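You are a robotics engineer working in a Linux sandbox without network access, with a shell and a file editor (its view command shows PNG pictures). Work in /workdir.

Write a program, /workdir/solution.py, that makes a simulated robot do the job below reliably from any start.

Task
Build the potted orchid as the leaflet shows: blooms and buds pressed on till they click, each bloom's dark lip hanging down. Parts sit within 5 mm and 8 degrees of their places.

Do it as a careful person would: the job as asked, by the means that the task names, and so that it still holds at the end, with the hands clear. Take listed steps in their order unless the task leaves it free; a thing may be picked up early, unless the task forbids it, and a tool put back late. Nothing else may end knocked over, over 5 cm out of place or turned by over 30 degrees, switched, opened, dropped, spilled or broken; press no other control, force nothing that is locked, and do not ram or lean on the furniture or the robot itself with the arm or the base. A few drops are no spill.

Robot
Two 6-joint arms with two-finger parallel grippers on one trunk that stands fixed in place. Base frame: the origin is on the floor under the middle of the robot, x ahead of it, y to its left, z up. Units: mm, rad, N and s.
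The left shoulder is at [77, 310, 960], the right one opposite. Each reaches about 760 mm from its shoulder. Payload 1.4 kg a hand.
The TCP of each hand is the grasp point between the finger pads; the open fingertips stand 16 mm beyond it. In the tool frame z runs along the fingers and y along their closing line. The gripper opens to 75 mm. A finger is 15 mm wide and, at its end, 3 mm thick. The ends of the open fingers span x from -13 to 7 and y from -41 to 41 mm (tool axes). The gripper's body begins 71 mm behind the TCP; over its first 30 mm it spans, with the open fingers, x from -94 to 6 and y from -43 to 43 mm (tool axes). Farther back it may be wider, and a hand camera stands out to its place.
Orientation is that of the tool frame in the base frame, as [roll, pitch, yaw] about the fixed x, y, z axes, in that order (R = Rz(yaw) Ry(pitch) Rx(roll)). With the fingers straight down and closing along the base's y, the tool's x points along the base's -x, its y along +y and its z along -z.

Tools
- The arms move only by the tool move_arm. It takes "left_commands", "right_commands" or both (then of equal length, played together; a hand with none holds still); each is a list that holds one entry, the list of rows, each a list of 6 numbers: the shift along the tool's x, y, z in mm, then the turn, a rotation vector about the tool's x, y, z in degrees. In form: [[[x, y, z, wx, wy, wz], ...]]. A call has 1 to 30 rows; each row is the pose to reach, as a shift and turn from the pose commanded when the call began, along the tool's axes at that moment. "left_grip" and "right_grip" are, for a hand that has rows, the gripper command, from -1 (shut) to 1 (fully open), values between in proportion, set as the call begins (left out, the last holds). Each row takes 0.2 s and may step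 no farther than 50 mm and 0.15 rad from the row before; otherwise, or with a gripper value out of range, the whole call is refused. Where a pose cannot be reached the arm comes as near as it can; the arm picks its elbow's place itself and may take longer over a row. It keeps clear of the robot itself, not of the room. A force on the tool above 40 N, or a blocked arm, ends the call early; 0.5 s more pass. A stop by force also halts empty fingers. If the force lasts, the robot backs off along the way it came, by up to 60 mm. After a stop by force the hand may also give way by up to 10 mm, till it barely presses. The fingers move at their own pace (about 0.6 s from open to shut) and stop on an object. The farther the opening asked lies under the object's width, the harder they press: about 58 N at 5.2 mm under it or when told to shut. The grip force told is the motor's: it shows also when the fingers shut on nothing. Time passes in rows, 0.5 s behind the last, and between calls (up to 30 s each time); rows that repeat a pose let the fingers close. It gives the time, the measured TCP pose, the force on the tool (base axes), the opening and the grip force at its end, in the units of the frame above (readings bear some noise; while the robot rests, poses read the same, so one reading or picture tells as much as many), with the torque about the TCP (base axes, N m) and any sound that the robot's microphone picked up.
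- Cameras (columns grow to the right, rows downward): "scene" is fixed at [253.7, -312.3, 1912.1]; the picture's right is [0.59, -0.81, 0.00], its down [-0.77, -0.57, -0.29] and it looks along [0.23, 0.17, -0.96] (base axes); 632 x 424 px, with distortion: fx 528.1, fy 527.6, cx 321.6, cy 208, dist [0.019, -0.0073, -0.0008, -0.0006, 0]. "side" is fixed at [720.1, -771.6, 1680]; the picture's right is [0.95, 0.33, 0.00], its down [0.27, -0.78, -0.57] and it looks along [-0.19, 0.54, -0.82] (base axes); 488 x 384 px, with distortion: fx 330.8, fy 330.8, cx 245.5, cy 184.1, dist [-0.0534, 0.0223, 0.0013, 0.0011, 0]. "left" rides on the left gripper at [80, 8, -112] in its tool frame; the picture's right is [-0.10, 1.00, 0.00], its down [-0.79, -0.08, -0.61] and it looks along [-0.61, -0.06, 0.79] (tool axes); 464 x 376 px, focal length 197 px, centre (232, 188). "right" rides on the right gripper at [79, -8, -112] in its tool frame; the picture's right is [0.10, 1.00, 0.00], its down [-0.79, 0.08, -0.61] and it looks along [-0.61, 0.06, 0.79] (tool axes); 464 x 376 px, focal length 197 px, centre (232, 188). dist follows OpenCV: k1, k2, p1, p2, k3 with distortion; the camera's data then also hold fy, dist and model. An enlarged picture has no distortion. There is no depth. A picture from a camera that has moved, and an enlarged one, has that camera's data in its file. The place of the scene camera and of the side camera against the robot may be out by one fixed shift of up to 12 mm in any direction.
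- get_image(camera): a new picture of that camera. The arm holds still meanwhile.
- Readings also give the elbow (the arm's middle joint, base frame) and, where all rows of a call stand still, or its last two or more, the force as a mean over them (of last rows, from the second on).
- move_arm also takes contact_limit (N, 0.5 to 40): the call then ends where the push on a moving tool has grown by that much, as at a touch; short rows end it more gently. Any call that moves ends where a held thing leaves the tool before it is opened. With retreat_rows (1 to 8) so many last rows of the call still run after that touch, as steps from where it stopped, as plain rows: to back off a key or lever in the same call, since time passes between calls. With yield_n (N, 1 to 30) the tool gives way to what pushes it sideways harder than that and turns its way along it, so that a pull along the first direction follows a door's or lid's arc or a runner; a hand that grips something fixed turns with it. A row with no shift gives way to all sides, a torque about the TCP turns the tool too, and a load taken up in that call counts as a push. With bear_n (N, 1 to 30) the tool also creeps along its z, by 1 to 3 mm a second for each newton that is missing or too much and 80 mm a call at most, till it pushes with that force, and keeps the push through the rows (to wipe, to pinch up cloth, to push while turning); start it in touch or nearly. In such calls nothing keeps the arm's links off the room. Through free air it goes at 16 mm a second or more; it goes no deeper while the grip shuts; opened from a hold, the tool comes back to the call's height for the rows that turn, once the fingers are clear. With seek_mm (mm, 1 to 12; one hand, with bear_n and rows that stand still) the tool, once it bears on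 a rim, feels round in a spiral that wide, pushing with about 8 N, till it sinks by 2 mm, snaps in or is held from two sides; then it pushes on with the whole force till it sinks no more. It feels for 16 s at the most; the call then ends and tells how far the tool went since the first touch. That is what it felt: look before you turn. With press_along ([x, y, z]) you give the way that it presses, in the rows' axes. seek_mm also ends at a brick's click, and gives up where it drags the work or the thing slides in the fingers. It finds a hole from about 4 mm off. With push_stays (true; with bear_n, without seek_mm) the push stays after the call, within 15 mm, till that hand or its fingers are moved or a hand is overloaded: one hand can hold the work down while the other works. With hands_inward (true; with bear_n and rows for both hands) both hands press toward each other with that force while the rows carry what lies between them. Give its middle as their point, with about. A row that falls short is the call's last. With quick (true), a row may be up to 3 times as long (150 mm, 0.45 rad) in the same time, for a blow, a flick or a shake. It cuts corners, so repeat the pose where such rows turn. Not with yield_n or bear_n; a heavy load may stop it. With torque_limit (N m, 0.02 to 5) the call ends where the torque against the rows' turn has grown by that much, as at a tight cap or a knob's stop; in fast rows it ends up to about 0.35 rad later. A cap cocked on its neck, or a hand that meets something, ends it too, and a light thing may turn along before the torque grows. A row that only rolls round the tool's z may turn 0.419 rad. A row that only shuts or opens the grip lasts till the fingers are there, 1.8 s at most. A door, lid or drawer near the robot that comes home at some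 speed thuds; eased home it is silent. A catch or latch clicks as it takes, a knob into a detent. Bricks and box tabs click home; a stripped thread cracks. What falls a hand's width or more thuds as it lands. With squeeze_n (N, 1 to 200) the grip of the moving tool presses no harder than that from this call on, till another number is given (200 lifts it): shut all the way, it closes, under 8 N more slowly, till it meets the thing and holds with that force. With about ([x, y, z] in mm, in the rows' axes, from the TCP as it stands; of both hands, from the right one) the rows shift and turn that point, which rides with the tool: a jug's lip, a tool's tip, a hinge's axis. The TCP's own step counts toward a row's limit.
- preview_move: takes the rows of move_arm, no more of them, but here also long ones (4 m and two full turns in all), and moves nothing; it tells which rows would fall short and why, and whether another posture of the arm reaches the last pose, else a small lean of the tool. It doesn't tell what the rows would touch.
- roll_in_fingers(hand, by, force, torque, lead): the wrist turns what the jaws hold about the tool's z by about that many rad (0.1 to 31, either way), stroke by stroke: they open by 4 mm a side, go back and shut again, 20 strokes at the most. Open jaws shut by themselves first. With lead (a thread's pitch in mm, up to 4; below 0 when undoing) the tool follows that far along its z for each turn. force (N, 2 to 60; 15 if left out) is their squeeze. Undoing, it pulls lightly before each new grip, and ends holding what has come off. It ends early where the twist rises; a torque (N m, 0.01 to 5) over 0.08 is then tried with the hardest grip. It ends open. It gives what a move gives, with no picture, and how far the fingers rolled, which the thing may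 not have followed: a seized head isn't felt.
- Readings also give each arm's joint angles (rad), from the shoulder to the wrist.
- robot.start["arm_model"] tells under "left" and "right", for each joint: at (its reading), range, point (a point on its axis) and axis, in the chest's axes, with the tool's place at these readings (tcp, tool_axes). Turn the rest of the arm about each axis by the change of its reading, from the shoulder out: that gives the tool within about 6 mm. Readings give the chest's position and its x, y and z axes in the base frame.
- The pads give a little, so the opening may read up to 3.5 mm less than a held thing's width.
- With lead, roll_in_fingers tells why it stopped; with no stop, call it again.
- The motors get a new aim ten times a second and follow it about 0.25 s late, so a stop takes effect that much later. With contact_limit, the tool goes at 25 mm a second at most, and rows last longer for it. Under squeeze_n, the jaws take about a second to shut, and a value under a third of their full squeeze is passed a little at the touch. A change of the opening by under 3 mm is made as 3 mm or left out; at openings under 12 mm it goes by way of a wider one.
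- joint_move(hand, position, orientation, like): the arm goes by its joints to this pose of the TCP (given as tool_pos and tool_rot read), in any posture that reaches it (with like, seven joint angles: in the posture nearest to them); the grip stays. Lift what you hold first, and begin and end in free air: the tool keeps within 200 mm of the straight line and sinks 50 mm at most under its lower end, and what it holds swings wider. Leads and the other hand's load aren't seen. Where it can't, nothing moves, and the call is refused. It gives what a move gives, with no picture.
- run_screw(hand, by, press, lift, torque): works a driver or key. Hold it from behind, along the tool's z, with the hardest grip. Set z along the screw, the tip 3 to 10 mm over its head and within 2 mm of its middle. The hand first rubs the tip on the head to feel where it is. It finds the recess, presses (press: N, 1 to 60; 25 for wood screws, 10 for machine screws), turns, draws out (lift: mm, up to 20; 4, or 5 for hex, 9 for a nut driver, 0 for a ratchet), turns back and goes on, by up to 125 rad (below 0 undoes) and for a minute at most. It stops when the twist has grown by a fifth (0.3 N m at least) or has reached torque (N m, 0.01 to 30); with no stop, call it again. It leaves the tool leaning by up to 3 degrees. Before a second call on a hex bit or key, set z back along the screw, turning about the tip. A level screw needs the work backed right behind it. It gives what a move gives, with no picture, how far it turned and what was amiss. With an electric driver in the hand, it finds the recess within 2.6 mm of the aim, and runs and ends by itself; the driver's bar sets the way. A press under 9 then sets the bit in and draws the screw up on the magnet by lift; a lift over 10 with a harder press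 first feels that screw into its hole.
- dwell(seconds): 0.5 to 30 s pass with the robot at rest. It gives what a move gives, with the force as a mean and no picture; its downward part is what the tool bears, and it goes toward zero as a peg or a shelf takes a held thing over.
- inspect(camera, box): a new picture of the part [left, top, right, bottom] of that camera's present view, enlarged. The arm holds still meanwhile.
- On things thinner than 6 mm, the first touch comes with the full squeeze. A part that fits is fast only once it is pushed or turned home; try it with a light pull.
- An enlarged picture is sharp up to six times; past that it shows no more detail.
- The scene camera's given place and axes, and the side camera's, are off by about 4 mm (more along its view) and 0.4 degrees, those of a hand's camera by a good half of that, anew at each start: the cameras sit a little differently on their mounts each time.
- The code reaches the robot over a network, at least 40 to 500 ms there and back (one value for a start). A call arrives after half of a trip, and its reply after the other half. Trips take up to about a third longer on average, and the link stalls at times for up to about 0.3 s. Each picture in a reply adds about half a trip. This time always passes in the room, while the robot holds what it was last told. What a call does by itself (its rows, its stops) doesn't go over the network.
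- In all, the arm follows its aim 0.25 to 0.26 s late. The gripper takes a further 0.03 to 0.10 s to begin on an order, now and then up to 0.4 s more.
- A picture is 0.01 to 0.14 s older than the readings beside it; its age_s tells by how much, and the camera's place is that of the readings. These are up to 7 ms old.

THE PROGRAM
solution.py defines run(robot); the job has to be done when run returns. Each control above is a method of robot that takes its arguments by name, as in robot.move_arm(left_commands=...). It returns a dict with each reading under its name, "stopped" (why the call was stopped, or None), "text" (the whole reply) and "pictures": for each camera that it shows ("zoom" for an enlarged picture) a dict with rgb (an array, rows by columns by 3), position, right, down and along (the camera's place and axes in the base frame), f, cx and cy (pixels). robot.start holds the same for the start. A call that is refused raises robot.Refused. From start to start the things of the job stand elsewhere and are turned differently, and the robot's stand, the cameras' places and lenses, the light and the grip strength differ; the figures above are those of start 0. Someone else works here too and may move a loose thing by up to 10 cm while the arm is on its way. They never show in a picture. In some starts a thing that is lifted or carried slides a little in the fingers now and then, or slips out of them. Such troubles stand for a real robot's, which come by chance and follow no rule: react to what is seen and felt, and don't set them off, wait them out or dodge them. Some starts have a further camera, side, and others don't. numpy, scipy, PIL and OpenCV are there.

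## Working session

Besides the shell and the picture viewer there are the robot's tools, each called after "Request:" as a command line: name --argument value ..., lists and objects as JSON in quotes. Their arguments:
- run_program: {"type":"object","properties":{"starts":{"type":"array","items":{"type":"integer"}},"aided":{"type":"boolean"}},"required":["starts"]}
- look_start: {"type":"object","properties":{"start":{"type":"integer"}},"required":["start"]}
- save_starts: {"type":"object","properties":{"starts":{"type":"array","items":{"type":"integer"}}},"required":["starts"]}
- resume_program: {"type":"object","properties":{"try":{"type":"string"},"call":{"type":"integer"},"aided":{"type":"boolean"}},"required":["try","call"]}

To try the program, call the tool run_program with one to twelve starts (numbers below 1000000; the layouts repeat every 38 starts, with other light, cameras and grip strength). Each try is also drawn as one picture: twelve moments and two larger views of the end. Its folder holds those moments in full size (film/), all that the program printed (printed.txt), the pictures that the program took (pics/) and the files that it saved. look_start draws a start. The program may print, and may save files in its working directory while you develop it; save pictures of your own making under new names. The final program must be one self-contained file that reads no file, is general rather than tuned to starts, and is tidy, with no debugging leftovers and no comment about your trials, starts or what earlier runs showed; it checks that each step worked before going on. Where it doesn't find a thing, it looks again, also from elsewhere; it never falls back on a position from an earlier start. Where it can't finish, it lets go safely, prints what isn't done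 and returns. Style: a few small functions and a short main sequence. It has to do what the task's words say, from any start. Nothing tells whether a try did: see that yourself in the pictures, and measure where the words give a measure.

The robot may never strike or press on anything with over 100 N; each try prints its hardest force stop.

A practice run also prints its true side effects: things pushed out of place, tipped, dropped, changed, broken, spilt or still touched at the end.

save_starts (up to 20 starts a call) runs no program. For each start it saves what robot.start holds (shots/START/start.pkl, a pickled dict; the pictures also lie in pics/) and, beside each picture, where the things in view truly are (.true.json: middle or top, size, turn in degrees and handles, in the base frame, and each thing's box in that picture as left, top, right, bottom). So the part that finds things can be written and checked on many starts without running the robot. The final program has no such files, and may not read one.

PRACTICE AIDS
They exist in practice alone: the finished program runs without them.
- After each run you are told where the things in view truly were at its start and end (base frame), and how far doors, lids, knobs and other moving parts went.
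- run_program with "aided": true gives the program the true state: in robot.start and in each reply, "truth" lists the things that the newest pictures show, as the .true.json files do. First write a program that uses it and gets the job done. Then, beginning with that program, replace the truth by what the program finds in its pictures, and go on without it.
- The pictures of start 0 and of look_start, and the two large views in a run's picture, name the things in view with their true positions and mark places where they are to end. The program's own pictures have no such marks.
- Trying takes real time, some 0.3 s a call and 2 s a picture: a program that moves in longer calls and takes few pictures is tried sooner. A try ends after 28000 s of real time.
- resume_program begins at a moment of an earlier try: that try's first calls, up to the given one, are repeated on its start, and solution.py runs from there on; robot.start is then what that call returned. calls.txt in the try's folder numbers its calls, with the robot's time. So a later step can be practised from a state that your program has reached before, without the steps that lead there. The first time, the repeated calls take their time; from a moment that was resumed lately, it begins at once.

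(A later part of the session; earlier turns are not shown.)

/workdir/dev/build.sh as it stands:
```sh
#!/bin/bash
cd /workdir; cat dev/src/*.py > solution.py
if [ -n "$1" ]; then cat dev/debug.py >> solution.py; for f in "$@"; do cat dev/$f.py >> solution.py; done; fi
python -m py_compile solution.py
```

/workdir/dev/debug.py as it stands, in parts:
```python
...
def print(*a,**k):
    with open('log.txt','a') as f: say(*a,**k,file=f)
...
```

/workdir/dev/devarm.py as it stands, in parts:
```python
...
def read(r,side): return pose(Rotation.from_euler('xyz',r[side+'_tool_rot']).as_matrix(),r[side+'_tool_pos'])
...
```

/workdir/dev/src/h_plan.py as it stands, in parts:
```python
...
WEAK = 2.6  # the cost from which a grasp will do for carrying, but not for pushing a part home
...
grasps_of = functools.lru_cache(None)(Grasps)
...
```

```bash
cd /workdir && cat dev/src/j_hand.py dev/src/k_main.py; cat dev/f11.py dev/off.py dev/x7.py
```

```text
# ---------------------------------------------------------------- taking things and laying them down

GRIP_FORCES = {"bloom": 20, "bud": 25, "long leaf": 35, "short leaf": 35, "tall spike": 45, "short spike": 45}


def come_in(arm, P):
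    """Bring the fingers from their back-off to the tool pose P."""
    arm.approach(P @ shift(z=-20), -12 * P[:3, 2], 1.3, 10 * Z, 3)
    arm.enter(P, P[:3, 2])


def grasp(cell, arm, thing, k):
    """Shut the fingers on a thing with one of its grasps."""
    grasps = grasps_of(thing.kind)
    P = thing.T @ grasps.T[k]
    arm.grip(grasps.opening[k])
    cell.go(arm, arm.joints(P @ shift(z=-BACK_OFF)))
    come_in(arm, P)
    arm.grip(0, GRIP_FORCES[thing.kind])
    if not -7 < arm.width - grasps.width[k] < 4:
        arm.grip(grasps.opening[k])
        arm.back_off(BACK_OFF)
        raise Trouble(f"the fingers missed a {thing.kind}")
    arm.take(thing)
    thing.local = shift(y=-apply(thing.local, apply(grasps.T[k], 9 * Z))[1]) @ thing.local


def check_hold(cell, arm):
    """See how the thing lies in the hand, or that it is gone."""
    thing = arm.held
    if not look(cell, [arm], [thing], apply(arm.T, 12 * Z), min(thing.model.radius + 18, 70)):
        arm.let_go(arm.width + 15)
        cell.forget(thing)
        raise Trouble(f"a {thing.kind} isn't in the hand")


def pick_up(cell, thing, goal):
    """Lift a thing with a grasp that suits a goal. Return the arm, or None if a close look shows that there is no such grasp."""
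    cost, arm, k = best_grasp(cell, thing, goal)
    if cost < np.inf:
        examine(cell, arm, thing, thing.T @ grasps_of(thing.kind).T[k])
        cost, arm, k = best_grasp(cell, thing, goal, [arm])
    if cost == np.inf:
        return None
    grasp(cell, arm, thing, k)
    arm.straight(shift(*LIFT) @ arm.aim, 5.0)
    check_hold(cell, arm)
    return arm


def release(cell, arm, base=None):
    """Open as far as there is room, and draw back."""
    openings = np.maximum(arm.width + np.array([20, 16, 11]), 14)
    room = cell.space().clearance(carry(np.tile(arm.T, (3, 1, 1)), hand_balls(openings)), 2, False)
    arm.let_go(openings[room.argmax()], base)
    arm.back_off(BACK_OFF)


def lay_down(cell, arm, T):
    """Lay the held thing down at a pose, or as near above it as the hand can go."""
    cell.go(arm, arm.joints(shift(*LIFT) @ T @ inv(arm.held.local)))
    check_hold(cell, arm)
    P = T @ inv(arm.held.local)
    balls = carry(P[None], hand_balls(arm.width + 12))[0]
    sunk = (ground(cell.things, balls[:, :3]) + balls[:, 3] - balls[:, 2]).max()
    arm.enter(shift(z=max(sunk, 0) + 0.5) @ P, -Z)
    release(cell, arm)


def move_aside(cell, thing, goal, *limits):
    """Lay a thing down where it is easier to take on to a goal."""
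    stopover = find_stopover(cell, thing, goal, *limits)
    arm = pick_up(cell, thing, stopover)
    if arm:
        lay_down(cell, arm, stopover.poses[0])


def fetch(cell, kind, goal):
    """Take a loose thing of a kind so that it can go to a goal, by way of stopovers if need be. Return the arm."""
    for _ in range(6):
        things = [t for t in cell.all(kind) if t.loose] or sweep(cell, kind)
        costs = [best_grasp(cell, t, goal)[0] + np.linalg.norm(t.middle - goal.poses[0, :3, 3]) / 600 for t in things]
        if min(costs) < np.inf:
            arm = pick_up(cell, things[np.argmin(costs)], goal)
            if arm:
                return arm
        else:
            move_aside(cell, min(things, key=lambda t: best_grasp(cell, t, None)[0]), goal)
    raise Trouble(f"no grasp takes a {kind} to its place")


# ---------------------------------------------------------------- moving the pot

POT_GRIPS = [(shift(z=SOIL - 5) @ turn(Z, yaw) @ turn(Y, 180 - tilt) @ shift(-1, 0, -15), 53.5 if yaw % 180 else 65.5)
             for yaw in range(0, 360, 90) for tilt in range(-5, 46, 10)]  # fingertips in two opposite slots, and their opening


def clear_away(cell, place, track):
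    """Move aside what lies in the pot's track, or without a track, what would be out of reach beside the plant."""
    plant = finished_plant(place)
    for thing in [t for t in cell.things if t.loose]:
        last = max(i for i, seat in enumerate(SEATS) if seat.kind == thing.kind)
        future = plant[:last + 1]
        for _ in range(3):
            later = Station(thing.T, LIFT, cell.space(without=[thing], more=future))
            if len(track):
                if not in_track(thing, track):
                    break
            elif cheapest(cell.arms, lambda arm: rank_grasps(arm, thing.kind, later))[0] < np.inf:
                break
            move_aside(cell, thing, seat_station(cell.table, SEATS[last], future), track, future)


def choose_pot_grip(cell, path):
    """The arm, grip and opening that take the pot farthest along a path, and that part of the path."""
    space, options = cell.space(without=[cell.pot]), []
    for arm in cell.arms:
        for grip, opening in POT_GRIPS:
            poses = np.r_[[shift(z=30) @ cell.pot.T, cell.pot.T], path] @ grip
            margin = np.where(space.room(arm, poses, opening) > 8, arm.kin.inverse(poses)[1], 0)
            n = np.r_[margin > 0.08, False].argmin()
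            options.append((n + margin[:n].min(initial=1), arm, grip, opening, path[:max(n - 2, 0)]))
    _, arm, grip, opening, stretch = max(options, key=lambda option: option[0])
    if not len(stretch):
        raise Trouble("no hand can move the pot")
    return arm, grip, opening, stretch


def sight_soil(cell, arms):
    if not look(cell, arms, [cell.pot], apply(cell.pot.T, SOIL * Z), 70):
        raise Trouble("the pot isn't where it was")


def drag_pot(cell, path):
    """Hook the fingertips into two slots, and slide the pot along a path as far as that grip allows."""
    pot = cell.pot
    arm, grip, opening, path = choose_pot_grip(cell, path)
    cell.park(cell.other(arm))
    arm.grip(opening)
    cell.go(arm, arm.joints(shift(z=28) @ pot.T @ grip))
    for height in 14, 9:
        sight_soil(cell, [arm])
        arm.approach(shift(z=height) @ pot.T @ grip, 10 * Z, 0.8, 15 * Z, 3)
    try:
        arm.enter(pot.T @ grip, -Z)
        arm.grip(0, 40)
        if abs(arm.width - opening + 3.5) > 2.5:
            raise Trouble("the fingertips missed the pot's slots")
        held = inv(arm.T) @ pot.T
        arm.follow(arm.joints(shift(z=2) @ path @ inv(held)))
        for _ in range(5):
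            pot.T = settle("pot", frame(Z, (arm.T @ held)[:3, 0], (arm.T @ held)[:3, 3]), [])
            sight_soil(cell, [arm])
            held, behind = inv(arm.T) @ pot.T, twist(inv(pot.T) @ path[-1]) * [1, 1, 0, 0, 0, 1]
            if np.hypot(*behind[:2]) < 3 and abs(behind[5]) < 0.025:
                break
            arm.straight(pot.T @ untwist(0.9 * behind) @ inv(pot.T) @ arm.aim, 3.0)
    finally:
        arm.straight(arm.T)
        arm.grip(opening)
        arm.straight(shift(z=35) @ arm.aim, 5.0)
    sight_soil(cell, [arm])


def place_pot(cell):
    """Bring the pot to where both hands can work on the whole plant."""
    place = choose_pot_place(cell)
    clear_away(cell, place, pot_track(cell.pot.T, place))
    for _ in range(5):
        if np.less(gap(cell.pot.T, place), (7, 3)).all():
            return
        drag_pot(cell, pot_path(cell.pot.T, place))
    raise Trouble("the pot doesn't get to its place")


# ---------------------------------------------------------------- putting parts in

def mouth(seat, base):
    """The frame at which a part first meets its seat; z is the way out."""
    return base.T @ shift(*seat.T[:3, 3] + seat.depth * Z)


def watch_seat(cell, arm, seat):
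    M = mouth(seat, cell.one(seat.base))
    heights, slant = ([4, 22], 0.6) if seat.base == "pot" else ([-6, 7], 0.1)
    return watch(cell, arm, apply(M, box([-4, 4], [-4, 4], heights)), M[:3, 2], slant)


def sight_seat(cell, arms, seat, thing):
    """Locate a part and what takes it; tell whether both are seen."""
    base = cell.one(seat.base)
    point = (mouth(seat, base)[:3, 3] + (thing.T[:3, 3] if seat.base == "pot" else thing.middle)) / 2
    return look(cell, arms, [base, thing], point + (12 * Z if seat.base == "pot" else 0), 75 if seat.base == "pot" else 48)


def choose_variant(cell, arm, seat):
    """The way round in which the held part goes into its seat most easily."""
    base, space = cell.one(seat.base), cell.space()
    poses = [base.T @ shift(z=height) @ seat.variants @ inv(arm.held.local) for height in (seat.slack, seat.depth + HOVER)]
    room = np.minimum(*[space.room(arm, T, arm.width + 11, enough=8) for T in poses])
    merit = room - 2 * np.minimum(strain(arm, poses[0]), 2) - travel(arm.kin.inverse(poses[1])[0], arm.q) / 400
    if room[merit.argmax()] < -3:
        raise Trouble(f"the {seat.kind} lies badly in the hand")
    return seat.variants[merit.argmax()]


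def trial_pose(base, variant, misses):
    """A part's seated pose; after misses, one that is a little aside, each time another way."""
    return base.T @ shift(*turn(Z, 137 * misses)[:3, 0] * min(0.4 * misses, 1.6)) @ variant


def work_in(cell, arms, seat, variant):
    """Work the held part into its seat by short pushes, looking after each. Where it catches, try again a little aside."""
    arm, thing, base, firm = arms[0], arms[0].held, cell.one(seat.base), seat.base == "pot"
    last, stuck, pushes, misses, hover = np.inf, 0, 0, 0, 5 if firm else 2
    for _ in range(30):
        if not sight_seat(cell, arms, seat, thing):
            raise Trouble(f"the {seat.kind} isn't seen at its seat")
        across, along, degrees = seat.offset(thing, base)
        stuck, last, inside_by = stuck + 1 if along > last - 0.7 else 0, along, seat.depth - along
        way, goal, to_tool = base.T[:3, 2], trial_pose(base, variant, misses), inv(thing.local)
        astray = np.linalg.norm(np.cross(goal[:3, 3] - thing.T[:3, 3], way))
        if along < seat.slack and across < (5 if firm else 3) and degrees < 4.5 + stuck or inside_by > 15 and stuck > 2:
            return
        if firm and inside_by > 5.5 and across < 5:
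            goal[:3, 3] = apply(thing.T, variant[2, :3] * inside_by / 2) - way * (inside_by / 2 + min(along + 3, 14))
            arm.wiggle(goal @ to_tool, -way, 1.2, min(3.0 * stuck + 2, 12))
        elif pushes < (5 if firm and inside_by > 1.5 else 3) and inside_by > -4 - hover and astray < (3 if pushes else 1.5 + 0.5 * firm) and degrees < 4 + pushes:
            step = 4.5 + (0 if firm else 1.5 * pushes) - min(inside_by, 0)
            force = min(4.0 * pushes, 12) if firm and inside_by > -0.7 else 0
            arm.wiggle(shift(*way * max(along - step, -1 - 2 * stuck)) @ goal @ to_tool, -way, 1.2 + 0.3 * pushes, force)
            pushes += 1
        else:
            misses, pushes, last = misses + (pushes > 0), 0, np.inf
            arm.approach(shift(*way * (seat.depth + hover)) @ trial_pose(base, variant, misses) @ to_tool, 10 * way, 0.7 + 0.6 * firm, thing.local[:3, 3], 3)
    raise Trouble(f"the {seat.kind} doesn't go in")


def put_in(cell, arm, seat, engaged=False):
    """Take the held part to its seat, unless it is engaged there already; work it in while the other camera watches, and let go."""
    thing, base, helper = arm.held, cell.one(seat.base), cell.other(arm)
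    variant = choose_variant(cell, arm, seat)
    if not engaged:
        cell.go(arm, arm.joints(base.T @ shift(z=seat.depth + HOVER) @ variant @ inv(thing.local)))
    arms = [arm, helper] if watch_seat(cell, helper, seat) else [arm]
    try:
        work_in(cell, arms, seat, variant)
    except Trouble:
        arm.straight(shift(*base.T[:3, 2] * max(seat.depth + HOVER - seat.offset(thing, base)[1], 0)) @ arm.aim)
        raise
    arm.relax()
    release(cell, arm, base)
    thing.local[:2, 3] = seat.T[:2, 3]
    cell.seated[seat] = thing
    return arms


def check_seat(cell, arms, seat):
    """How far a part is out of its seat (across, along, degrees), seen from where the cameras are or else from elsewhere."""
    thing = cell.seated[seat]
    for arm in None, *cell.arms:
        if arm is None or watch_seat(cell, arm, seat):
            if sight_seat(cell, [arm] if arm else arms, seat, thing):
                offset = seat.offset(thing, thing.parent)
                if offset[0] < 5 and offset[1] < seat.depth:
                    return offset
    cell.forget(thing)
    raise Trouble(f"the {seat.kind} isn't in its seat")


def regrip(cell, seat):
    """Take hold of a part that sits askew or short, and work it in again."""
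    thing = cell.seated[seat]
    cost, arm, k = best_grasp(cell, thing, None)
    if cost == np.inf:
        raise Trouble(f"no hand gets at the {seat.kind} in its seat")
    source = arm.source
    grasp(cell, arm, thing, k)
    arm.source = source
    del cell.seated[seat]
    return put_in(cell, arm, seat, engaged=True)


def pinch(cell, seat, effort):
    """Squeeze a bloom or bud onto its peg, harder and harder till it clicks. Return the arm, and whether the click was heard."""
    thing = cell.seated[seat]
    spike, opening = thing.parent, pinch_poses(seat.kind)[2] + PINCH_ROOM
    poses, cost = clear_pinches(cell.table, seat.kind, spike.T @ seat.T, [t for t in cell.plant if t is not thing])
    arm, P = best_pose(cell, poses, cost + effort * np.random.default_rng(effort).random(len(cost)), opening, cell.space())
    on_spike = inv(spike.T) @ P
    arm.grip(opening)
    cell.go(arm, arm.joints(P @ shift(z=-BACK_OFF)))
    sight_seat(cell, [arm], seat, thing)
    come_in(arm, spike.T @ on_spike)
    arm.heard = ""
    for force in 34, 45, 58:
        if "snap" not in arm.heard:
            arm.grip(0, force)
    clicked = "snap" in arm.heard
    arm.grip(opening)
    arm.back_off(BACK_OFF)
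    if clicked:
        thing.local = shift(z=-seat.offset(thing, spike)[1]) @ thing.local
    return [arm], clicked


# ---------------------------------------------------------------- the job

def prepare(cell):
    for arm in cell.arms:
        arm.follow(paced([arm.q, PARKS[0]]), 0.2)
    search(cell)


def build_step(cell, seat):
    """Put a part into its seat, and see to it till it is home and straight."""
    arms, clicked = cell.arms[:1], False
    if seat not in cell.seated:
        arms = put_in(cell, fetch(cell, seat.kind, seat_station(cell.table, seat, cell.plant)), seat)
    for effort in range(5):
        _, along, degrees = check_seat(cell, arms, seat)
        if degrees > 7.5 or along > 3.5 and seat.base == "pot":
            arms = regrip(cell, seat)
        elif seat.base != "pot" and not clicked and (effort < 2 or along > 1.2):
            arms, clicked = pinch(cell, seat, effort)
        else:
            cell.done.add(seat)
            return
    raise Trouble(f"the {seat.kind} doesn't sit right")


def recover(cell):
    """After a step has gone wrong: put back what a hand still holds, and see where things are now."""
    for arm in cell.arms:
        if arm.held:
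            with contextlib.suppress(Trouble):
                check_hold(cell, arm)
                lay_down(cell, arm, arm.source)
    search(cell)


def attempt(cell, step, *details, tries=4):
    """Do a step, starting it afresh and another way if it goes wrong. Tell whether it was done."""
    for arm in cell.arms:
        arm.setbacks = []
    for i in range(tries):
        try:
            if i or any(arm.held for arm in cell.arms):
                recover(cell)
            step(cell, *details)
            return True
        except (Trouble, cell.robot.Refused) as trouble:
            print(f"{step.__name__}: {trouble}")
            for arm in cell.arms:
                arm.setbacks.append(arm.q)
    return False


def make_room(cell):
    clear_away(cell, cell.pot.T, np.zeros((0, 3)))


def withdraw(cell):
    for arm in cell.arms:
        cell.park(arm)


def run(robot):
    cell = Cell(robot)
    prepare(cell)
    if attempt(cell, calibrate):
        attempt(cell, place_pot)
        attempt(cell, make_room, tries=2)
        for seat in SEATS:
            if any(part.kind == seat.base for part in cell.plant):
                attempt(cell, build_step, seat)
    attempt(cell, withdraw)
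    undone = [f"{seat.kind} on the {seat.base}" for seat in SEATS if seat not in cell.done]
    print("Not done: " + ", ".join(undone) if undone else "The orchid is built.")
"""Planner dry run: python dev/f11.py starts"""
exec(open('/workdir/dev/off.py').read())
def mv(cell,thing,goal,*a):
    t=time.time(); st=find_stopover(cell,thing,goal,*a); c,arm,k=best_grasp(cell,thing,st); g=grasps_of(thing.kind)
    print('    stopover',thing.kind,thing.middle,'up',thing.T[2,:3],arm.side,'cost %.1f w %.0f'%(c,g.width[k]),'->',apply(st.poses[0],thing.model.middle),'%.0fs'%(time.time()-t),flush=True); thing.T=st.poses[0]
for n in map(int,sys.argv[1:]):
    cell=offline(n); t0=time.time()
    if cell.pot.T[0,0]<0: cell.pot.T=cell.pot.T@turn(Z,180)
    place=choose_pot_place(cell); plant=finished_plant(place); track=pot_track(cell.pot.T,place); print('START',n,place[:2,3])
    for thing in [t for t in cell.things if t.loose]:
        last=max(i for i,s in enumerate(SEATS) if s.kind==thing.kind); future=plant[:last+1]
        later=Station(thing.T,LIFT,cell.space(without=[thing,cell.pot],more=future))
        if in_track(thing,track) or np.isinf(cheapest(cell.arms,lambda arm:rank_grasps(arm,thing.kind,later))[0]):
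            print('   clear',in_track(thing,track))
            try: mv(cell,thing,seat_station(cell.table,SEATS[last],future),track,future)
            except Trouble as e: print('   TROUBLE',e,thing.kind,thing.middle)
    cell.pot.T=place
    for seat in SEATS:
        t=time.time(); goal=seat_station(cell.table,seat,[x for x in cell.things if x.parent or x.kind=='pot'])
        try:
          for _ in range(4):
            opts=[(*best_grasp(cell,x,goal),x) for x in cell.all(seat.kind) if x.loose]
            c,arm,k,thing=min(opts,key=lambda o:o[0])
            if c<np.inf: break
            mv(cell,thing,goal)
        except Trouble as e: print('   TROUBLE',e)
        g=grasps_of(seat.kind); print('  ',seat.kind,thing.middle,'up',thing.T[2,:3],arm.side,'cost %.1f w %.0f'%(c,g.width[k]),'z',g.T[k][:3,2],'%.0fs'%(time.time()-t),sum(o[0]<np.inf for o in opts),len(opts),flush=True)
        thing.parent=cell.all(seat.base)[0]; thing.local=seat.T
    print('time',time.time()-t0)
exec(open('/workdir/dev/common.py').read())
class FakeRobot:
    def __init__(s,n): s.start=pickle.load(open(f'/workdir/shots/{n}/start.pkl','rb'))
def offline(n):
    cell=Cell(FakeRobot(n)); L,cell.table=pickle.load(open(f'/workdir/dev/layout{n}.pkl','rb')); cell.things=[Thing(k,T) for k,T in L]
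    for t in cell.things:
        if t.kind in STEMS:
            m=t.middle; R=frame(Z,t.T[:3,0]); t.T=settle(t.kind,shift(*m)@R@shift(*-t.model.middle),cell.things)
    for a in cell.arms: a.read=a.goal=PARKS[0].copy()
    return cell


def resync(arm):
    T=arm.nominal.forward(arm.read); before=arm.read
    r=arm.robot.joint_move(hand=arm.side,position=T[:3,3].tolist(),orientation=Rotation.from_matrix(T[:3,:3]).as_euler('xyz').tolist(),like=arm.robot.last[arm.side+'_joint angles'])
    arm.update(r); arm.command=T; arm.goal=before; arm.way=np.zeros(6); note('resync moved',(arm.read-before)*1000)
def seek(arm,way,mm,force,rows=3):
    T0=arm.T
    r=arm.robot.move_arm(**{arm.side+'_commands':[[[0]*6]*rows]},bear_n=force,seek_mm=mm,press_along=(way@arm.T[:3,:3]).tolist())
    arm.update(r); note('seek',r['stopped'],'moved',arm.T[:3,3]-T0[:3,3],'%.1f deg'%gap(T0,arm.T)[1],'F',r[arm.side+'_contact_force'])
def work_in(cell,arms,seat,variant):
    arm,thing,base=arms[0],arms[0].held,cell.one(seat.base); rng=np.random.default_rng(0)
    for trial,off in enumerate([(0,0),(2,0),(0,2),(-2,-2),(3,3),(0,-3)]):
        way=base.T[:3,2]
        for k in range(1+(trial==0)):
            sight_seat(cell,arms,seat,thing); seat.offset(thing,base)
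            arm.approach(shift(*off,0)@shift(*way*(seat.depth+6))@base.T@variant@inv(thing.local),10*way,1.0,thing.local[:3,3],3)
        sight_seat(cell,arms,seat,thing); seat.offset(thing,base)
        seek(arm,-way,4,10)
        sight_seat(cell,arms,seat,thing); seat.offset(thing,base)
        resync(arm)
        sight_seat(cell,arms,seat,thing); a=seat.offset(thing,base)[1]
        arm.straight(shift(*way*(seat.depth+HOVER-a))@arm.aim)
        note('cmd-read',(arm.nominal.inverse(arm.command)[0][0]-arm.read)*1000,'way',arm.way)
    raise RuntimeError('end')
def run(robot):
    cell=restore('/workdir/runs/026_start6/c_build_step00.pkl',robot)
    guarded(build_step,cell,SEATS[0])
```

```bash
cd /workdir && dev/build.sh hook && cat > /tmp/g.py <<'E'
exec(open('/workdir/dev/off.py').read())
for k in ('long leaf','short leaf','tall spike','short spike','bloom','bud'):
    t=time.time(); g=grasps_of(k); print(k,len(g.T),(g.cost<WEAK).sum(),sorted(set(np.round(g.width[g.cost<WEAK],1))),'%.1fs'%(time.time()-t))
E
python /tmp/g.py; (timeout 550 python dev/f11.py 2 3 > /tmp/a.txt 2>&1 &  timeout 550 python dev/f11.py 6 7 > /tmp/b.txt 2>&1; wait); cat /tmp/a.txt /tmp/b.txt | cut -c1-170
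```

```text
long leaf 2112 952 [np.float64(5.0), np.float64(14.0)] 1.9s
short leaf 1929 907 [np.float64(5.0), np.float64(14.0)] 1.6s
tall spike 6838 6838 [np.float64(6.0), np.float64(9.5), np.float64(10.0)] 7.3s
short spike 6367 6367 [np.float64(6.0), np.float64(9.5), np.float64(10.0)] 6.9s
bloom 4320 3312 [np.float64(44.5)] 0.8s
bud 1573 1573 [np.float64(10.0), np.float64(15.4)] 0.4s
START 2 [509.88 -30.  ]
   clear False
    stopover bloom [ 529.62 -115.68  749.91] up [0. 0. 1.] right cost 0.4 w 44 -> [ 319.18 -537.04  749.91] 6s
   long leaf [385.05  87.9  767.64] up [-0.06  0.01  1.  ] right cost 2.8 w 14 z [ 0.31  0.   -0.95] 0s 1 2
   TROUBLE no hand gets hold of a long leaf
   long leaf [387.44 -64.9  754.97] up [-0.01 -0.97  0.23] left cost inf w 14 z [0. 0. 1.] 1s 0 1
    stopover short leaf [364.44  20.7  768.07] up [-0.05  0.01  1.  ] left cost 2.9 w 34 -> [487.58 149.63 749.2 ] 2s
   short leaf [487.58 149.63 749.2 ] up [-0.45  0.    0.89] right cost 0.7 w 14 z [ 0.98  0.   -0.21] 2s 1 2
    stopover short leaf [ 297.79 -118.26  765.25] up [-0.16  0.01  0.99] left cost 2.9 w 33 -> [471.11 197.94 749.2 ] 2s
    stopover short leaf [471.11 197.94 749.2 ] up [-0.45  0.    0.89] left cost 2.6 w 33 -> [491.4  168.39 749.2 ] 3s
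    stopover short leaf [491.4  168.39 749.2 ] up [-0.45  0.    0.89] left cost 2.6 w 33 -> [476.57 151.06 749.2 ] 2s
    stopover short leaf [476.57 151.06 749.2 ] up [-0.45  0.    0.89] left cost 0.0 w 14 -> [469.44 148.98 749.2 ] 2s
   short leaf [469.44 148.98 749.2 ] up [-0.45  0.    0.89] left cost inf w 14 z [0. 0. 1.] 8s 0 1
   tall spike [628.57 333.71 759.02] up [0. 0. 1.] left cost 2.6 w 10 z [ 0.72 -0.19 -0.67] 0s 1 1
   bloom [ 351.09 -185.19  757.92] up [ 0.   -0.01  1.  ] right cost 0.1 w 44 z [ 0.  0. -1.] 3s 10 11
   bloom [421.14 329.19 757.92] up [-0. -0.  1.] left cost 0.0 w 44 z [ 0. -0. -1.] 3s 9 10
   bloom [ 341.62 -258.06  757.91] up [ 0.   -0.01  1.  ] right cost 0.0 w 44 z [ 0.  0. -1.] 3s 8 9
   bloom [347.28 331.61 757.91] up [-0.01 -0.    1.  ] left cost 0.0 w 44 z [ 0. -0. -1.] 2s 7 8
   bloom [ 319.18 -537.04  749.91] up [0. 0. 1.] right cost 0.0 w 44 z [ 0.  0. -1.] 2s 6 7
   bloom [ 339.5  -477.05  749.95] up [ 0.   -0.01  1.  ] right cost 0.0 w 44 z [ 0. -0. -1.] 1s 5 6
   bud [ 276.4  -174.58  747.2 ] up [ 0.99 -0.    0.17] left cost 2.0 w 15 z [-0.97 -0.26 -0.  ] 1s 1 1
   short spike [ 513.4  -343.7   759.02] up [0. 0. 1.] right cost 2.4 w 6 z [-0.04 -0.1  -0.99] 0s 1 1
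   bloom [417.68 182.44 757.88] up [0. 0. 1.] left cost 0.0 w 44 z [ 0.  0. -1.] 1s 3 5
   bloom [298.53 169.48 749.94] up [-0.   -0.02  1.  ] left cost 0.0 w 44 z [ 0.  0. -1.] 1s 3 4
   bloom [ 308.85 -338.42  749.93] up [ 0.   -0.01  1.  ] right cost 0.5 w 44 z [ 0.04 -0.1  -0.99] 0s 2 3
   bloom [316.04 265.49 750.72] up [-0.52 -0.25  0.82] left cost 1.3 w 44 z [ 0.49 -0.09 -0.87] 0s 1 2
    stopover bloom [556.08 116.3  749.93] up [-0.01 -0.01  1.  ] left cost 1.4 w 44 -> [428.6   80.23 749.91] 6s
   bloom [428.6   80.23 749.91] up [0. 0. 1.] left cost 3.6 w 44 z [ 0.38  0.14 -0.91] 6s 1 1
Traceback (most recent call last):
  File "/workdir/dev/f11.py", line 23, in <module>
    c,arm,k,thing=min(opts,key=lambda o:o[0])
                  ~~~^^^^^^^^^^^^^^^^^^^^^^^^
ValueError: min() iterable argument is empty
START 6 [500. -45.]
   clear False
    stopover bloom [529.89  49.63 749.93] up [ 0. -0.  1.] left cost 0.7 w 44 -> [419.61 506.54 749.91] 7s
   clear False
    stopover bloom [ 521.39 -175.33  749.94] up [-0.   -0.01  1.  ] right cost 0.3 w 44 -> [ 354.44 -548.3   749.91] 6s
   clear True
    stopover short leaf [480.25 -23.48 749.16] up [-0.46  0.01  0.89] right cost 1.1 w 14 -> [ 543.58 -218.88  749.2 ] 1s
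    stopover long leaf [416.94  60.26 767.72] up [-0.03 -0.    1.  ] right cost 2.6 w 38 -> [ 490.45 -536.18  749.39] 1s
   long leaf [ 490.45 -536.18  749.39] up [-0.31  0.    0.95] right cost 0.0 w 14 z [ 0.98  0.   -0.21] 1s 1 2
   long leaf [367.79 -90.13 749.29] up [-0.31 -0.04  0.95] right cost 1.4 w 14 z [-0.1   0.   -0.99] 0s 1 1
   short leaf [ 614.93 -153.48  749.23] up [-0.46  0.02  0.89] right cost 0.9 w 14 z [ 0.81  0.   -0.59] 0s 1 2
   short leaf [ 543.58 -218.88  749.2 ] up [-0.45  0.    0.89] right cost 1.9 w 14 z [-0.1   0.   -0.99] 0s 1 1
   tall spike [578.11 251.95 759.02] up [-0.  0.  1.] left cost 1.8 w 10 z [ 0.72 -0.19 -0.67] 0s 1 1
   bloom [467.51 209.77 757.95] up [-0.01 -0.01  1.  ] left cost 0.1 w 44 z [-0.02 -0.1  -0.99] 4s 11 11
   bloom [419.61 506.54 749.91] up [0. 0. 1.] left cost 0.0 w 44 z [ 0. -0. -1.] 4s 10 10
   bloom [ 354.44 -548.3   749.91] up [0. 0. 1.] right cost 0.0 w 44 z [ 0.  0. -1.] 4s 9 9
   bloom [462.76 282.65 758.05] up [-0.   -0.02  1.  ] left cost 0.0 w 44 z [ 0. -0. -1.] 3s 8 8
   bloom [ 411.25 -305.91  757.92] up [-0.01 -0.01  1.  ] right cost 0.0 w 44 z [ 0.  0. -1.] 3s 7 7
   bloom [389.05 278.23 758.01] up [-0.   -0.02  1.  ] left cost 0.0 w 44 z [ 0. -0. -1.] 2s 6 6
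   bud [ 312.18 -301.24  747.16] up [0.99 0.   0.17] right cost 0.3 w 15 z [-0.81  0.   -0.59] 0s 2 2
   short spike [ 570.17 -373.55  759.02] up [-0.  0.  1.] right cost 1.4 w 6 z [ 0.09 -0.34 -0.94] 0s 1 1
   bloom [326.33 199.62 749.95] up [ 0.01 -0.02  1.  ] left cost 0.0 w 44 z [ 0. -0. -1.] 2s 5 5
   bloom [ 415.06 -534.04  749.94] up [ 0.   -0.02  1.  ] right cost 0.1 w 44 z [ 0.1  -0.04 -0.99] 1s 4 4
   bloom [ 332.47 -247.57  749.98] up [-0.01 -0.    1.  ] right cost 0.5 w 44 z [ 0.02 -0.1  -0.99] 1s 3 3
   bloom [ 353.28 -378.19  749.97] up [ 0.01 -0.02  1.  ] right cost 0.3 w 44 z [ 0.  0. -1.] 0s 2 2
   bloom [472.85 135.93 757.97] up [-0.01 -0.02  1.  ] left cost 0.8 w 44 z [ 0.63 -0.23 -0.74] 0s 1 1
   bud [496.24 432.03 747.2 ] up [0.99 0.   0.17] left cost 1.5 w 15 z [-0.88  0.24 -0.41] 0s 1 1
time 67.98283529281616
START 7 [504.89 -90.  ]
   clear True
    stopover bloom [ 465.28 -108.55  749.93] up [ 0.01 -0.01  1.  ] right cost 0.5 w 44 -> [422.7  100.6  749.91] 7s
   clear False
    stopover bloom [487.02   1.08 749.97] up [-0.   -0.02  1.  ] left cost 1.0 w 44 -> [488.81 208.99 749.91] 7s
   long leaf [277.92  40.19 749.33] up [-0.32 -0.    0.95] right cost 0.3 w 14 z [ 0.95  0.   -0.31] 0s 1 2
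    stopover long leaf [379.27 -40.02 767.69] up [-0.06 -0.    1.  ] left cost 2.6 w 40 -> [518.44 387.97 749.39] 1s
    stopover long leaf [518.44 387.97 749.39] up [-0.31  0.    0.95] left cost 0.0 w 14 -> [512.27 346.19 749.39] 3s
    stopover long leaf [512.27 346.19 749.39] up [-0.31  0.    0.95] left cost 0.0 w 14 -> [512.32 406.55 749.39] 3s
    stopover long leaf [512.32 406.55 749.39] up [-0.31  0.    0.95] left cost 0.3 w 14 -> [417.45 -64.78 749.39] 2s
   long leaf [417.45 -64.78 749.39] up [-0.31  0.    0.95] left cost inf w 14 z [0. 0. 1.] 9s 0 1
    stopover short leaf [373.19  51.38 759.2 ] up [-0.18  0.    0.98] left cost 0.3 w 14 -> [438.01  33.1  749.2 ] 1s
   short leaf [438.01  33.1  749.2 ] up [-0.45  0.    0.89] right cost 0.3 w 14 z [ 0.98  0.   -0.21] 2s 1 2
    stopover short leaf [534.26 115.75 749.13] up [-0.47  0.    0.88] left cost 0.7 w 14 -> [308.3  251.02 749.2 ] 1s
    stopover short leaf [308.3  251.02 749.2 ] up [-0.45  0.    0.89] left cost 0.4 w 14 -> [408.7  -10.15 749.2 ] 2s
   short leaf [408.7  -10.15 749.2 ] up [-0.45  0.    0.89] right cost 1.6 w 14 z [-0.1   0.   -0.99] 4s 1 1
   tall spike [602.61 333.99 759.02] up [0. 0. 1.] left cost 2.4 w 10 z [ 0.72 -0.19 -0.67] 0s 1 1
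   bloom [418.86 261.35 749.98] up [ 0. -0.  1.] left cost 0.0 w 44 z [ 0. -0. -1.] 4s 11 11
   bloom [ 333.5  -249.19  757.99] up [0.01 0.   1.  ] right cost 0.0 w 44 z [ 0. -0. -1.] 3s 10 10
   bloom [ 308.23 -531.42  749.95] up [-0.   -0.01  1.  ] right cost 0.0 w 44 z [ 0.  0. -1.] 4s 9 9
   bloom [ 300.09 -419.9   749.96] up [ 0.   -0.01  1.  ] right cost 0.0 w 44 z [ 0. -0. -1.] 2s 8 8
   bloom [422.7  100.6  749.91] up [0. 0. 1.] left cost 0.0 w 44 z [ 0.  0. -1.] 3s 7 7
   bloom [ 278.57 -190.14  749.95] up [-0. -0.  1.] right cost 0.0 w 44 z [ 0. -0. -1.] 2s 6 6
   bud [269.87 -69.89 747.17] up [0.99 0.   0.17] right cost 0.3 w 15 z [-0.5   0.   -0.87] 1s 2 2
   short spike [ 453.55 -409.81  759.02] up [-0.  0.  1.] right cost 1.3 w 6 z [-0.07 -0.2  -0.98] 0s 1 1
   bloom [376.59 531.71 749.9 ] up [ 0.   -0.01  1.  ] left cost 0.0 w 44 z [ 0. -0. -1.] 2s 4 5
   bloom [417.6  334.78 749.98] up [-0.01 -0.01  1.  ] left cost 0.0 w 44 z [ 0. -0. -1.] 2s 4 4
   bloom [488.81 208.99 749.91] up [0. 0. 1.] left cost 0.0 w 44 z [ 0.  0. -1.] 1s 3 3
   bloom [262.71 331.9  749.93] up [ 0.01 -0.01  1.  ] left cost 0.1 w 44 z [ 0. -0. -1.] 0s 2 2
   bloom [319.86 168.56 750.79] up [ 0.51 -0.26  0.82] left cost 0.5 w 44 z [-0.1   0.04 -0.99] 0s 1 1
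   bud [333.11 318.39 747.17] up [ 0.99 -0.    0.17] left cost 0.3 w 15 z [-0.81  0.   -0.59] 0s 1 1
time 63.84909510612488
```

```bash
cd /workdir && dev/build.sh hook && cat /tmp/a.txt | tail -5 | cut -c1-170; (timeout 280 python dev/f11.py 3 > /tmp/a.txt 2>&1 &  timeout 280 python dev/f11.py 8 9 > /tmp/b.txt 2>&1; wait); cat /tmp/a.txt /tmp/b.txt | grep -v '^   bloom' | cut -c1-170
```

```text
Traceback (most recent call last):
  File "/workdir/dev/f11.py", line 23, in <module>
    c,arm,k,thing=min(opts,key=lambda o:o[0])
                  ~~~^^^^^^^^^^^^^^^^^^^^^^^^
ValueError: min() iterable argument is empty
START 3 [507.5 -90. ]
   clear True
    stopover long leaf [425.17 -88.1  749.62] up [-0.18 -0.01  0.98] right cost 2.6 w 38 -> [ 376.78 -541.12  749.39] 4s
   clear False
    stopover short leaf [496.21  30.92 749.1 ] up [-0.46 -0.01  0.89] left cost 0.3 w 14 -> [422.75 120.38 749.2 ] 1s
   long leaf [316.92 -99.15 749.41] up [-0.3  -0.01  0.95] right cost 0.3 w 14 z [ 0.95  0.   -0.31] 0s 2 2
   long leaf [ 376.78 -541.12  749.39] up [-0.31  0.    0.95] right cost 0.9 w 14 z [-0.1   0.   -0.99] 0s 1 1
    stopover short leaf [ 404.73 -150.04  768.01] up [-0.03  0.01  1.  ] right cost 2.6 w 33 -> [ 354.83 -554.82  749.2 ] 2s
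   short leaf [ 354.83 -554.82  749.2 ] up [-0.45  0.    0.89] right cost 0.3 w 14 z [ 0.98  0.   -0.21] 2s 1 2
   short leaf [422.75 120.38 749.2 ] up [-0.45  0.    0.89] right cost 2.2 w 14 z [-0.1   0.   -0.99] 0s 1 1
   tall spike [567.48 250.18 759.02] up [0. 0. 1.] left cost 1.6 w 10 z [ 0.65 -0.17 -0.74] 0s 1 1
   bud [ 334.21 -383.7   747.19] up [ 0.98 -0.    0.18] right cost 0.4 w 15 z [-0.81  0.   -0.59] 1s 2 2
   short spike [ 565.46 -327.19  759.02] up [0. 0. 1.] right cost 2.4 w 10 z [-0.72 -0.19 -0.67] 0s 1 1
    stopover bloom [672.74  43.38 749.93] up [-0.   -0.01  1.  ] left cost 2.7 w 44 -> [417.62 491.7  749.91] 8s
   bud [398.7  233.06 755.22] up [0.99 0.   0.17] right cost 2.5 w 15 z [-0.65  0.17 -0.74] 1s 1 1
time 70.38213205337524
START 8 [524.57 -75.  ]
   clear False
    stopover bloom [ 554.72 -163.21  749.92] up [-0. -0.  1.] right cost 0.4 w 44 -> [ 364.74 -502.78  749.91] 8s
   clear True
    stopover long leaf [436.82 -64.44 767.62] up [-0.07  0.01  1.  ] right cost 2.6 w 38 -> [ 507.79 -274.45  749.39] 1s
   long leaf [ 507.79 -274.45  749.39] up [-0.31  0.    0.95] right cost 1.3 w 14 z [ 0.1   0.   -0.99] 0s 1 2
    stopover long leaf [434.5   71.61 774.76] up [-0.1   0.01  1.  ] right cost 3.5 w 39 -> [ 455.42 -512.82  749.39] 1s
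   long leaf [ 455.42 -512.82  749.39] up [-0.31  0.    0.95] right cost 1.9 w 14 z [-0.21  0.   -0.98] 1s 1 1
    stopover short leaf [417.14   3.32 768.09] up [-0.06  0.01  1.  ] left cost 2.6 w 33 -> [493.82 112.28 749.2 ] 2s
   short leaf [493.82 112.28 749.2 ] up [-0.45  0.    0.89] left cost 0.3 w 14 z [ 0.98  0.   -0.21] 2s 1 2
    stopover short leaf [ 417.03 -132.28  768.07] up [-0.06  0.01  1.  ] left cost 4.1 w 33 -> [498.85  99.26 749.2 ] 1s
    stopover short leaf [498.85  99.26 749.2 ] up [-0.45  0.    0.89] left cost 0.0 w 14 -> [495.37 117.06 749.2 ] 2s
    stopover short leaf [495.37 117.06 749.2 ] up [-0.45  0.    0.89] left cost 0.0 w 14 -> [488.85 114.98 749.2 ] 3s
    stopover short leaf [488.85 114.98 749.2 ] up [-0.45  0.    0.89] left cost 0.0 w 14 -> [494.27 122.   749.2 ] 3s
   short leaf [494.27 122.   749.2 ] up [-0.45  0.    0.89] left cost inf w 14 z [0. 0. 1.] 9s 0 1
   TROUBLE no hand gets hold of a tall spike
   tall spike [645.96 335.1  759.02] up [0. 0. 1.] left cost inf w 10 z [0.   0.87 0.5 ] 2s 0 1
   bud [364.15 441.45 747.19] up [ 0.99 -0.    0.16] left cost 0.3 w 15 z [-0.95  0.   -0.31] 0s 1 1
   short spike [ 577.43 -350.94  759.02] up [0. 0. 1.] right cost 2.3 w 10 z [-0.72 -0.19 -0.67] 0s 1 1
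    stopover bloom [587.23 109.37 749.91] up [-0. -0.  1.] left cost 1.3 w 44 -> [353.55 466.24 749.91] 5s
Traceback (most recent call last):
  File "/workdir/dev/f11.py", line 23, in <module>
    c,arm,k,thing=min(opts,key=lambda o:o[0])
                  ~~~^^^^^^^^^^^^^^^^^^^^^^^^
ValueError: min() iterable argument is empty
```

Request:
run_program --starts '[3,6,7]'

```text
start 3: the program ran to its end; ended at 2048 s after 941 calls; force stops 0; side effects: none; picture: runs/032_start3/film.png
truly, at the start (base frame, mm): orchid pot middle [581.0, -97.0, 779.0], turned -49.0 degrees; long orchid leaf middle [433.0, -87.0, 770.0], turned -4.0 degrees; long orchid leaf middle [320.0, -103.0, 750.0], turned 82.0 degrees; short orchid leaf middle [501.0, 28.0, 749.0], turned 120.0 degrees; short orchid leaf middle [408.0, -153.0, 770.0], turned -4.0 degrees; tall flower spike middle [573.0, 249.0, 759.0], turned -41.0 degrees; short flower spike middle [569.0, -331.0, 759.0], turned -139.0 degrees; orchid bloom middle [399.0, 180.0, 757.0], turned -90.0 degrees; orchid bloom middle [583.0, 34.0, 749.0], turned -9.0 degrees; orchid bloom middle [328.0, 214.0, 749.0], turned 177.0 degrees; orchid bloom middle [679.0, 40.0, 749.0], turned 26.0 degrees; orchid bloom middle [385.0, 377.0, 757.0], turned -146.0 degrees; orchid bloom middle [473.0, 328.0, 757.0], turned -135.0 degrees; orchid bud middle [403.0, 231.0, 755.0], turned 7.0 degrees; orchid bloom middle [511.0, -572.0, 749.0], turned -152.0 degrees; orchid bloom middle [333.0, -483.0, 749.0], turned 83.0 degrees
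truly, at the end (base frame, mm): orchid pot middle [515.0, -96.0, 779.0], turned -92.0 degrees; long orchid leaf middle [511.0, -186.0, 818.0], turned -92.0 degrees; long orchid leaf middle [518.0, -5.0, 818.0], turned 88.0 degrees; short orchid leaf middle [450.0, -93.0, 819.0], turned 178.0 degrees; short orchid leaf middle [579.0, -99.0, 819.0], turned -2.0 degrees; tall flower spike middle [513.0, 9.0, 897.0], turned -93.0 degrees; short flower spike middle [569.0, -331.0, 759.0], turned -139.0 degrees; orchid bloom middle [502.0, -41.0, 893.0], turned -93.0 degrees; orchid bloom middle [583.0, 34.0, 749.0], turned -9.0 degrees; orchid bloom middle [503.0, -20.0, 749.0], turned 154.0 degrees; orchid bloom middle [679.0, 40.0, 749.0], turned 26.0 degrees; orchid bloom middle [504.0, 36.0, 962.0], turned -92.0 degrees; orchid bloom middle [502.0, -7.0, 937.0], turned -92.0 degrees; orchid bud middle [404.0, 233.0, 755.0], turned 48.0 degrees; orchid bloom middle [511.0, -572.0, 749.0], turned -152.0 degrees; orchid bloom middle [437.0, -46.0, 752.0], turned 49.0 degrees
e "solution.py", line 2233, in run
    attempt(cell, build_step, seat)
    ~~~~~~~^^^^^^^^^^^^^^^^^^^^^^^^
  File "solution.py", line 2375, in attempt
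    return _attempt2(cell,step,*details,**k)
  File "solution.py", line 2359, in attempt
    return _attempt(cell,step,*details,**k)
  File "solution.py", line 2206, in attempt
    recover(cell)
    ~~~~~~~^^^^^^
  File "solution.py", line 2370, in recover
    if LIMIT['seen']>LIMIT['troubles']: raise RuntimeError('too many troubles')
                                        ^^^^^^^^^^^^^^^^^^^^^^^^^^^^^^^^^^^^^^^
RuntimeError: too many troubles

calls 941 t 2047.5 pics 370 cpu 171 real 1541

start 6: the program ran to its end; ended at 919 s after 443 calls; force stops 0; side effects: none; picture: runs/032_start6/film.png
truly, at the start (base frame, mm): orchid pot middle [588.0, -50.0, 779.0], turned -90.0 degrees; long orchid leaf middle [362.0, -94.0, 750.0], turned 178.0 degrees; long orchid leaf middle [412.0, 57.0, 770.0], turned 3.0 degrees; short orchid leaf middle [474.0, -27.0, 749.0], turned -37.0 degrees; short orchid leaf middle [609.0, -158.0, 749.0], turned -19.0 degrees; tall flower spike middle [573.0, 249.0, 759.0], turned -41.0 degrees; short flower spike middle [564.0, -380.0, 756.0], turned 91.0 degrees; orchid bloom middle [525.0, 46.0, 749.0], turned 109.0 degrees; orchid bloom middle [467.0, 132.0, 757.0], turned -51.0 degrees; orchid bloom middle [322.0, 197.0, 749.0], turned 178.0 degrees; orchid bloom middle [462.0, 206.0, 757.0], turned -36.0 degrees; orchid bloom middle [384.0, 275.0, 757.0], turned -76.0 degrees; orchid bloom middle [457.0, 280.0, 757.0], turned -131.0 degrees; orchid bud middle [492.0, 429.0, 747.0], turned -142.0 degrees; orchid bloom middle [409.0, -539.0, 749.0], turned -130.0 degrees; orchid bloom middle [327.0, -252.0, 749.0], turned 20.0 degrees
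truly, at the end (base frame, mm): orchid pot middle [492.0, -53.0, 779.0], turned -91.0 degrees; long orchid leaf middle [494.0, 38.0, 818.0], turned 89.0 degrees; long orchid leaf middle [491.0, -144.0, 818.0], turned -91.0 degrees; short orchid leaf middle [557.0, -54.0, 819.0], turned -1.0 degrees; short orchid leaf middle [571.0, -219.0, 768.0], turned -25.0 degrees; tall flower spike middle [573.0, 249.0, 759.0], turned -41.0 degrees; short flower spike middle [564.0, -380.0, 756.0], turned 91.0 degrees; orchid bloom middle [415.0, 494.0, 749.0], turned -51.0 degrees; orchid bloom middle [467.0, 132.0, 757.0], turned -51.0 degrees; orchid bloom middle [322.0, 197.0, 749.0], turned 178.0 degrees; orchid bloom middle [462.0, 206.0, 757.0], turned -36.0 degrees; orchid bloom middle [384.0, 275.0, 757.0], turned -76.0 degrees; orchid bloom middle [457.0, 280.0, 757.0], turned -131.0 degrees; orchid bud middle [492.0, 429.0, 747.0], turned -142.0 degrees; orchid bloom middle [409.0, -539.0, 749.0], turned -130.0 degrees; orchid bloom middle [327.0, -252.0, 749.0], turned 20.0 degrees
e "solution.py", line 2233, in run
    attempt(cell, build_step, seat)
    ~~~~~~~^^^^^^^^^^^^^^^^^^^^^^^^
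  File "solution.py", line 2375, in attempt
    return _attempt2(cell,step,*details,**k)
  File "solution.py", line 2359, in attempt
    return _attempt(cell,step,*details,**k)
  File "solution.py", line 2206, in attempt
    recover(cell)
    ~~~~~~~^^^^^^
  File "solution.py", line 2370, in recover
    if LIMIT['seen']>LIMIT['troubles']: raise RuntimeError('too many troubles')
                                        ^^^^^^^^^^^^^^^^^^^^^^^^^^^^^^^^^^^^^^^
RuntimeError: too many troubles

calls 443 t 915.9 pics 188 cpu 124 real 664

start 7: the program ran to its end; ended at 1979 s after 910 calls; force stops 0; side effects: orchid tall bloom4 is still touched; picture: runs/032_start7/film.png
truly, at the start (base frame, mm): orchid pot middle [573.0, -51.0, 779.0], turned -1.0 degrees; long orchid leaf middle [375.0, -34.0, 770.0], turned 0.0 degrees; long orchid leaf middle [273.0, 46.0, 750.0], turned 93.0 degrees; short orchid leaf middle [530.0, 123.0, 749.0], turned 109.0 degrees; short orchid leaf middle [368.0, 58.0, 762.0], turned 132.0 degrees; tall flower spike middle [597.0, 342.0, 759.0], turned -45.0 degrees; short flower spike middle [451.0, -404.0, 756.0], turned -179.0 degrees; orchid bloom middle [483.0, 8.0, 749.0], turned 92.0 degrees; orchid bloom middle [370.0, 540.0, 749.0], turned -64.0 degrees; orchid bloom middle [315.0, 176.0, 750.0], turned 114.0 degrees; orchid bloom middle [411.0, 266.0, 757.0], turned -39.0 degrees; orchid bloom middle [256.0, 338.0, 749.0], turned -29.0 degrees; orchid bloom middle [410.0, 340.0, 757.0], turned -134.0 degrees; orchid bud middle [326.0, 323.0, 755.0], turned -103.0 degrees; orchid bloom middle [275.0, -184.0, 749.0], turned 175.0 degrees; orchid bloom middle [461.0, -102.0, 749.0], turned -72.0 degrees
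truly, at the end (base frame, mm): orchid pot middle [500.0, -79.0, 779.0], turned -92.0 degrees; long orchid leaf middle [497.0, -170.0, 818.0], turned -92.0 degrees; long orchid leaf middle [503.0, 12.0, 818.0], turned 88.0 degrees; short orchid leaf middle [435.0, -76.0, 819.0], turned 178.0 degrees; short orchid leaf middle [565.0, -81.0, 819.0], turned -2.0 degrees; tall flower spike middle [500.0, 26.0, 897.0], turned -92.0 degrees; short flower spike middle [451.0, -404.0, 756.0], turned -179.0 degrees; orchid bloom middle [316.0, 508.0, 749.0], turned -34.0 degrees; orchid bloom middle [370.0, 540.0, 749.0], turned -64.0 degrees; orchid bloom middle [315.0, 176.0, 750.0], turned 114.0 degrees; orchid bloom middle [362.0, -55.0, 758.0], turned -67.0 degrees; orchid bloom middle [419.0, 93.0, 956.0], turned -158.0 degrees; orchid bloom middle [488.0, -45.0, 944.0], turned -92.0 degrees; orchid bud middle [327.0, 323.0, 755.0], turned -62.0 degrees; orchid bloom middle [469.0, -41.0, 827.0], turned -70.0 degrees; orchid bloom middle [608.0, -28.0, 750.0], turned -70.0 degrees
e "solution.py", line 2233, in run
    attempt(cell, build_step, seat)
    ~~~~~~~^^^^^^^^^^^^^^^^^^^^^^^^
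  File "solution.py", line 2375, in attempt
    return _attempt2(cell,step,*details,**k)
  File "solution.py", line 2359, in attempt
    return _attempt(cell,step,*details,**k)
  File "solution.py", line 2206, in attempt
    recover(cell)
    ~~~~~~~^^^^^^
  File "solution.py", line 2370, in recover
    if LIMIT['seen']>LIMIT['troubles']: raise RuntimeError('too many troubles')
                                        ^^^^^^^^^^^^^^^^^^^^^^^^^^^^^^^^^^^^^^^
RuntimeError: too many troubles

calls 910 t 1978.6 pics 349 cpu 180 real 1447
```

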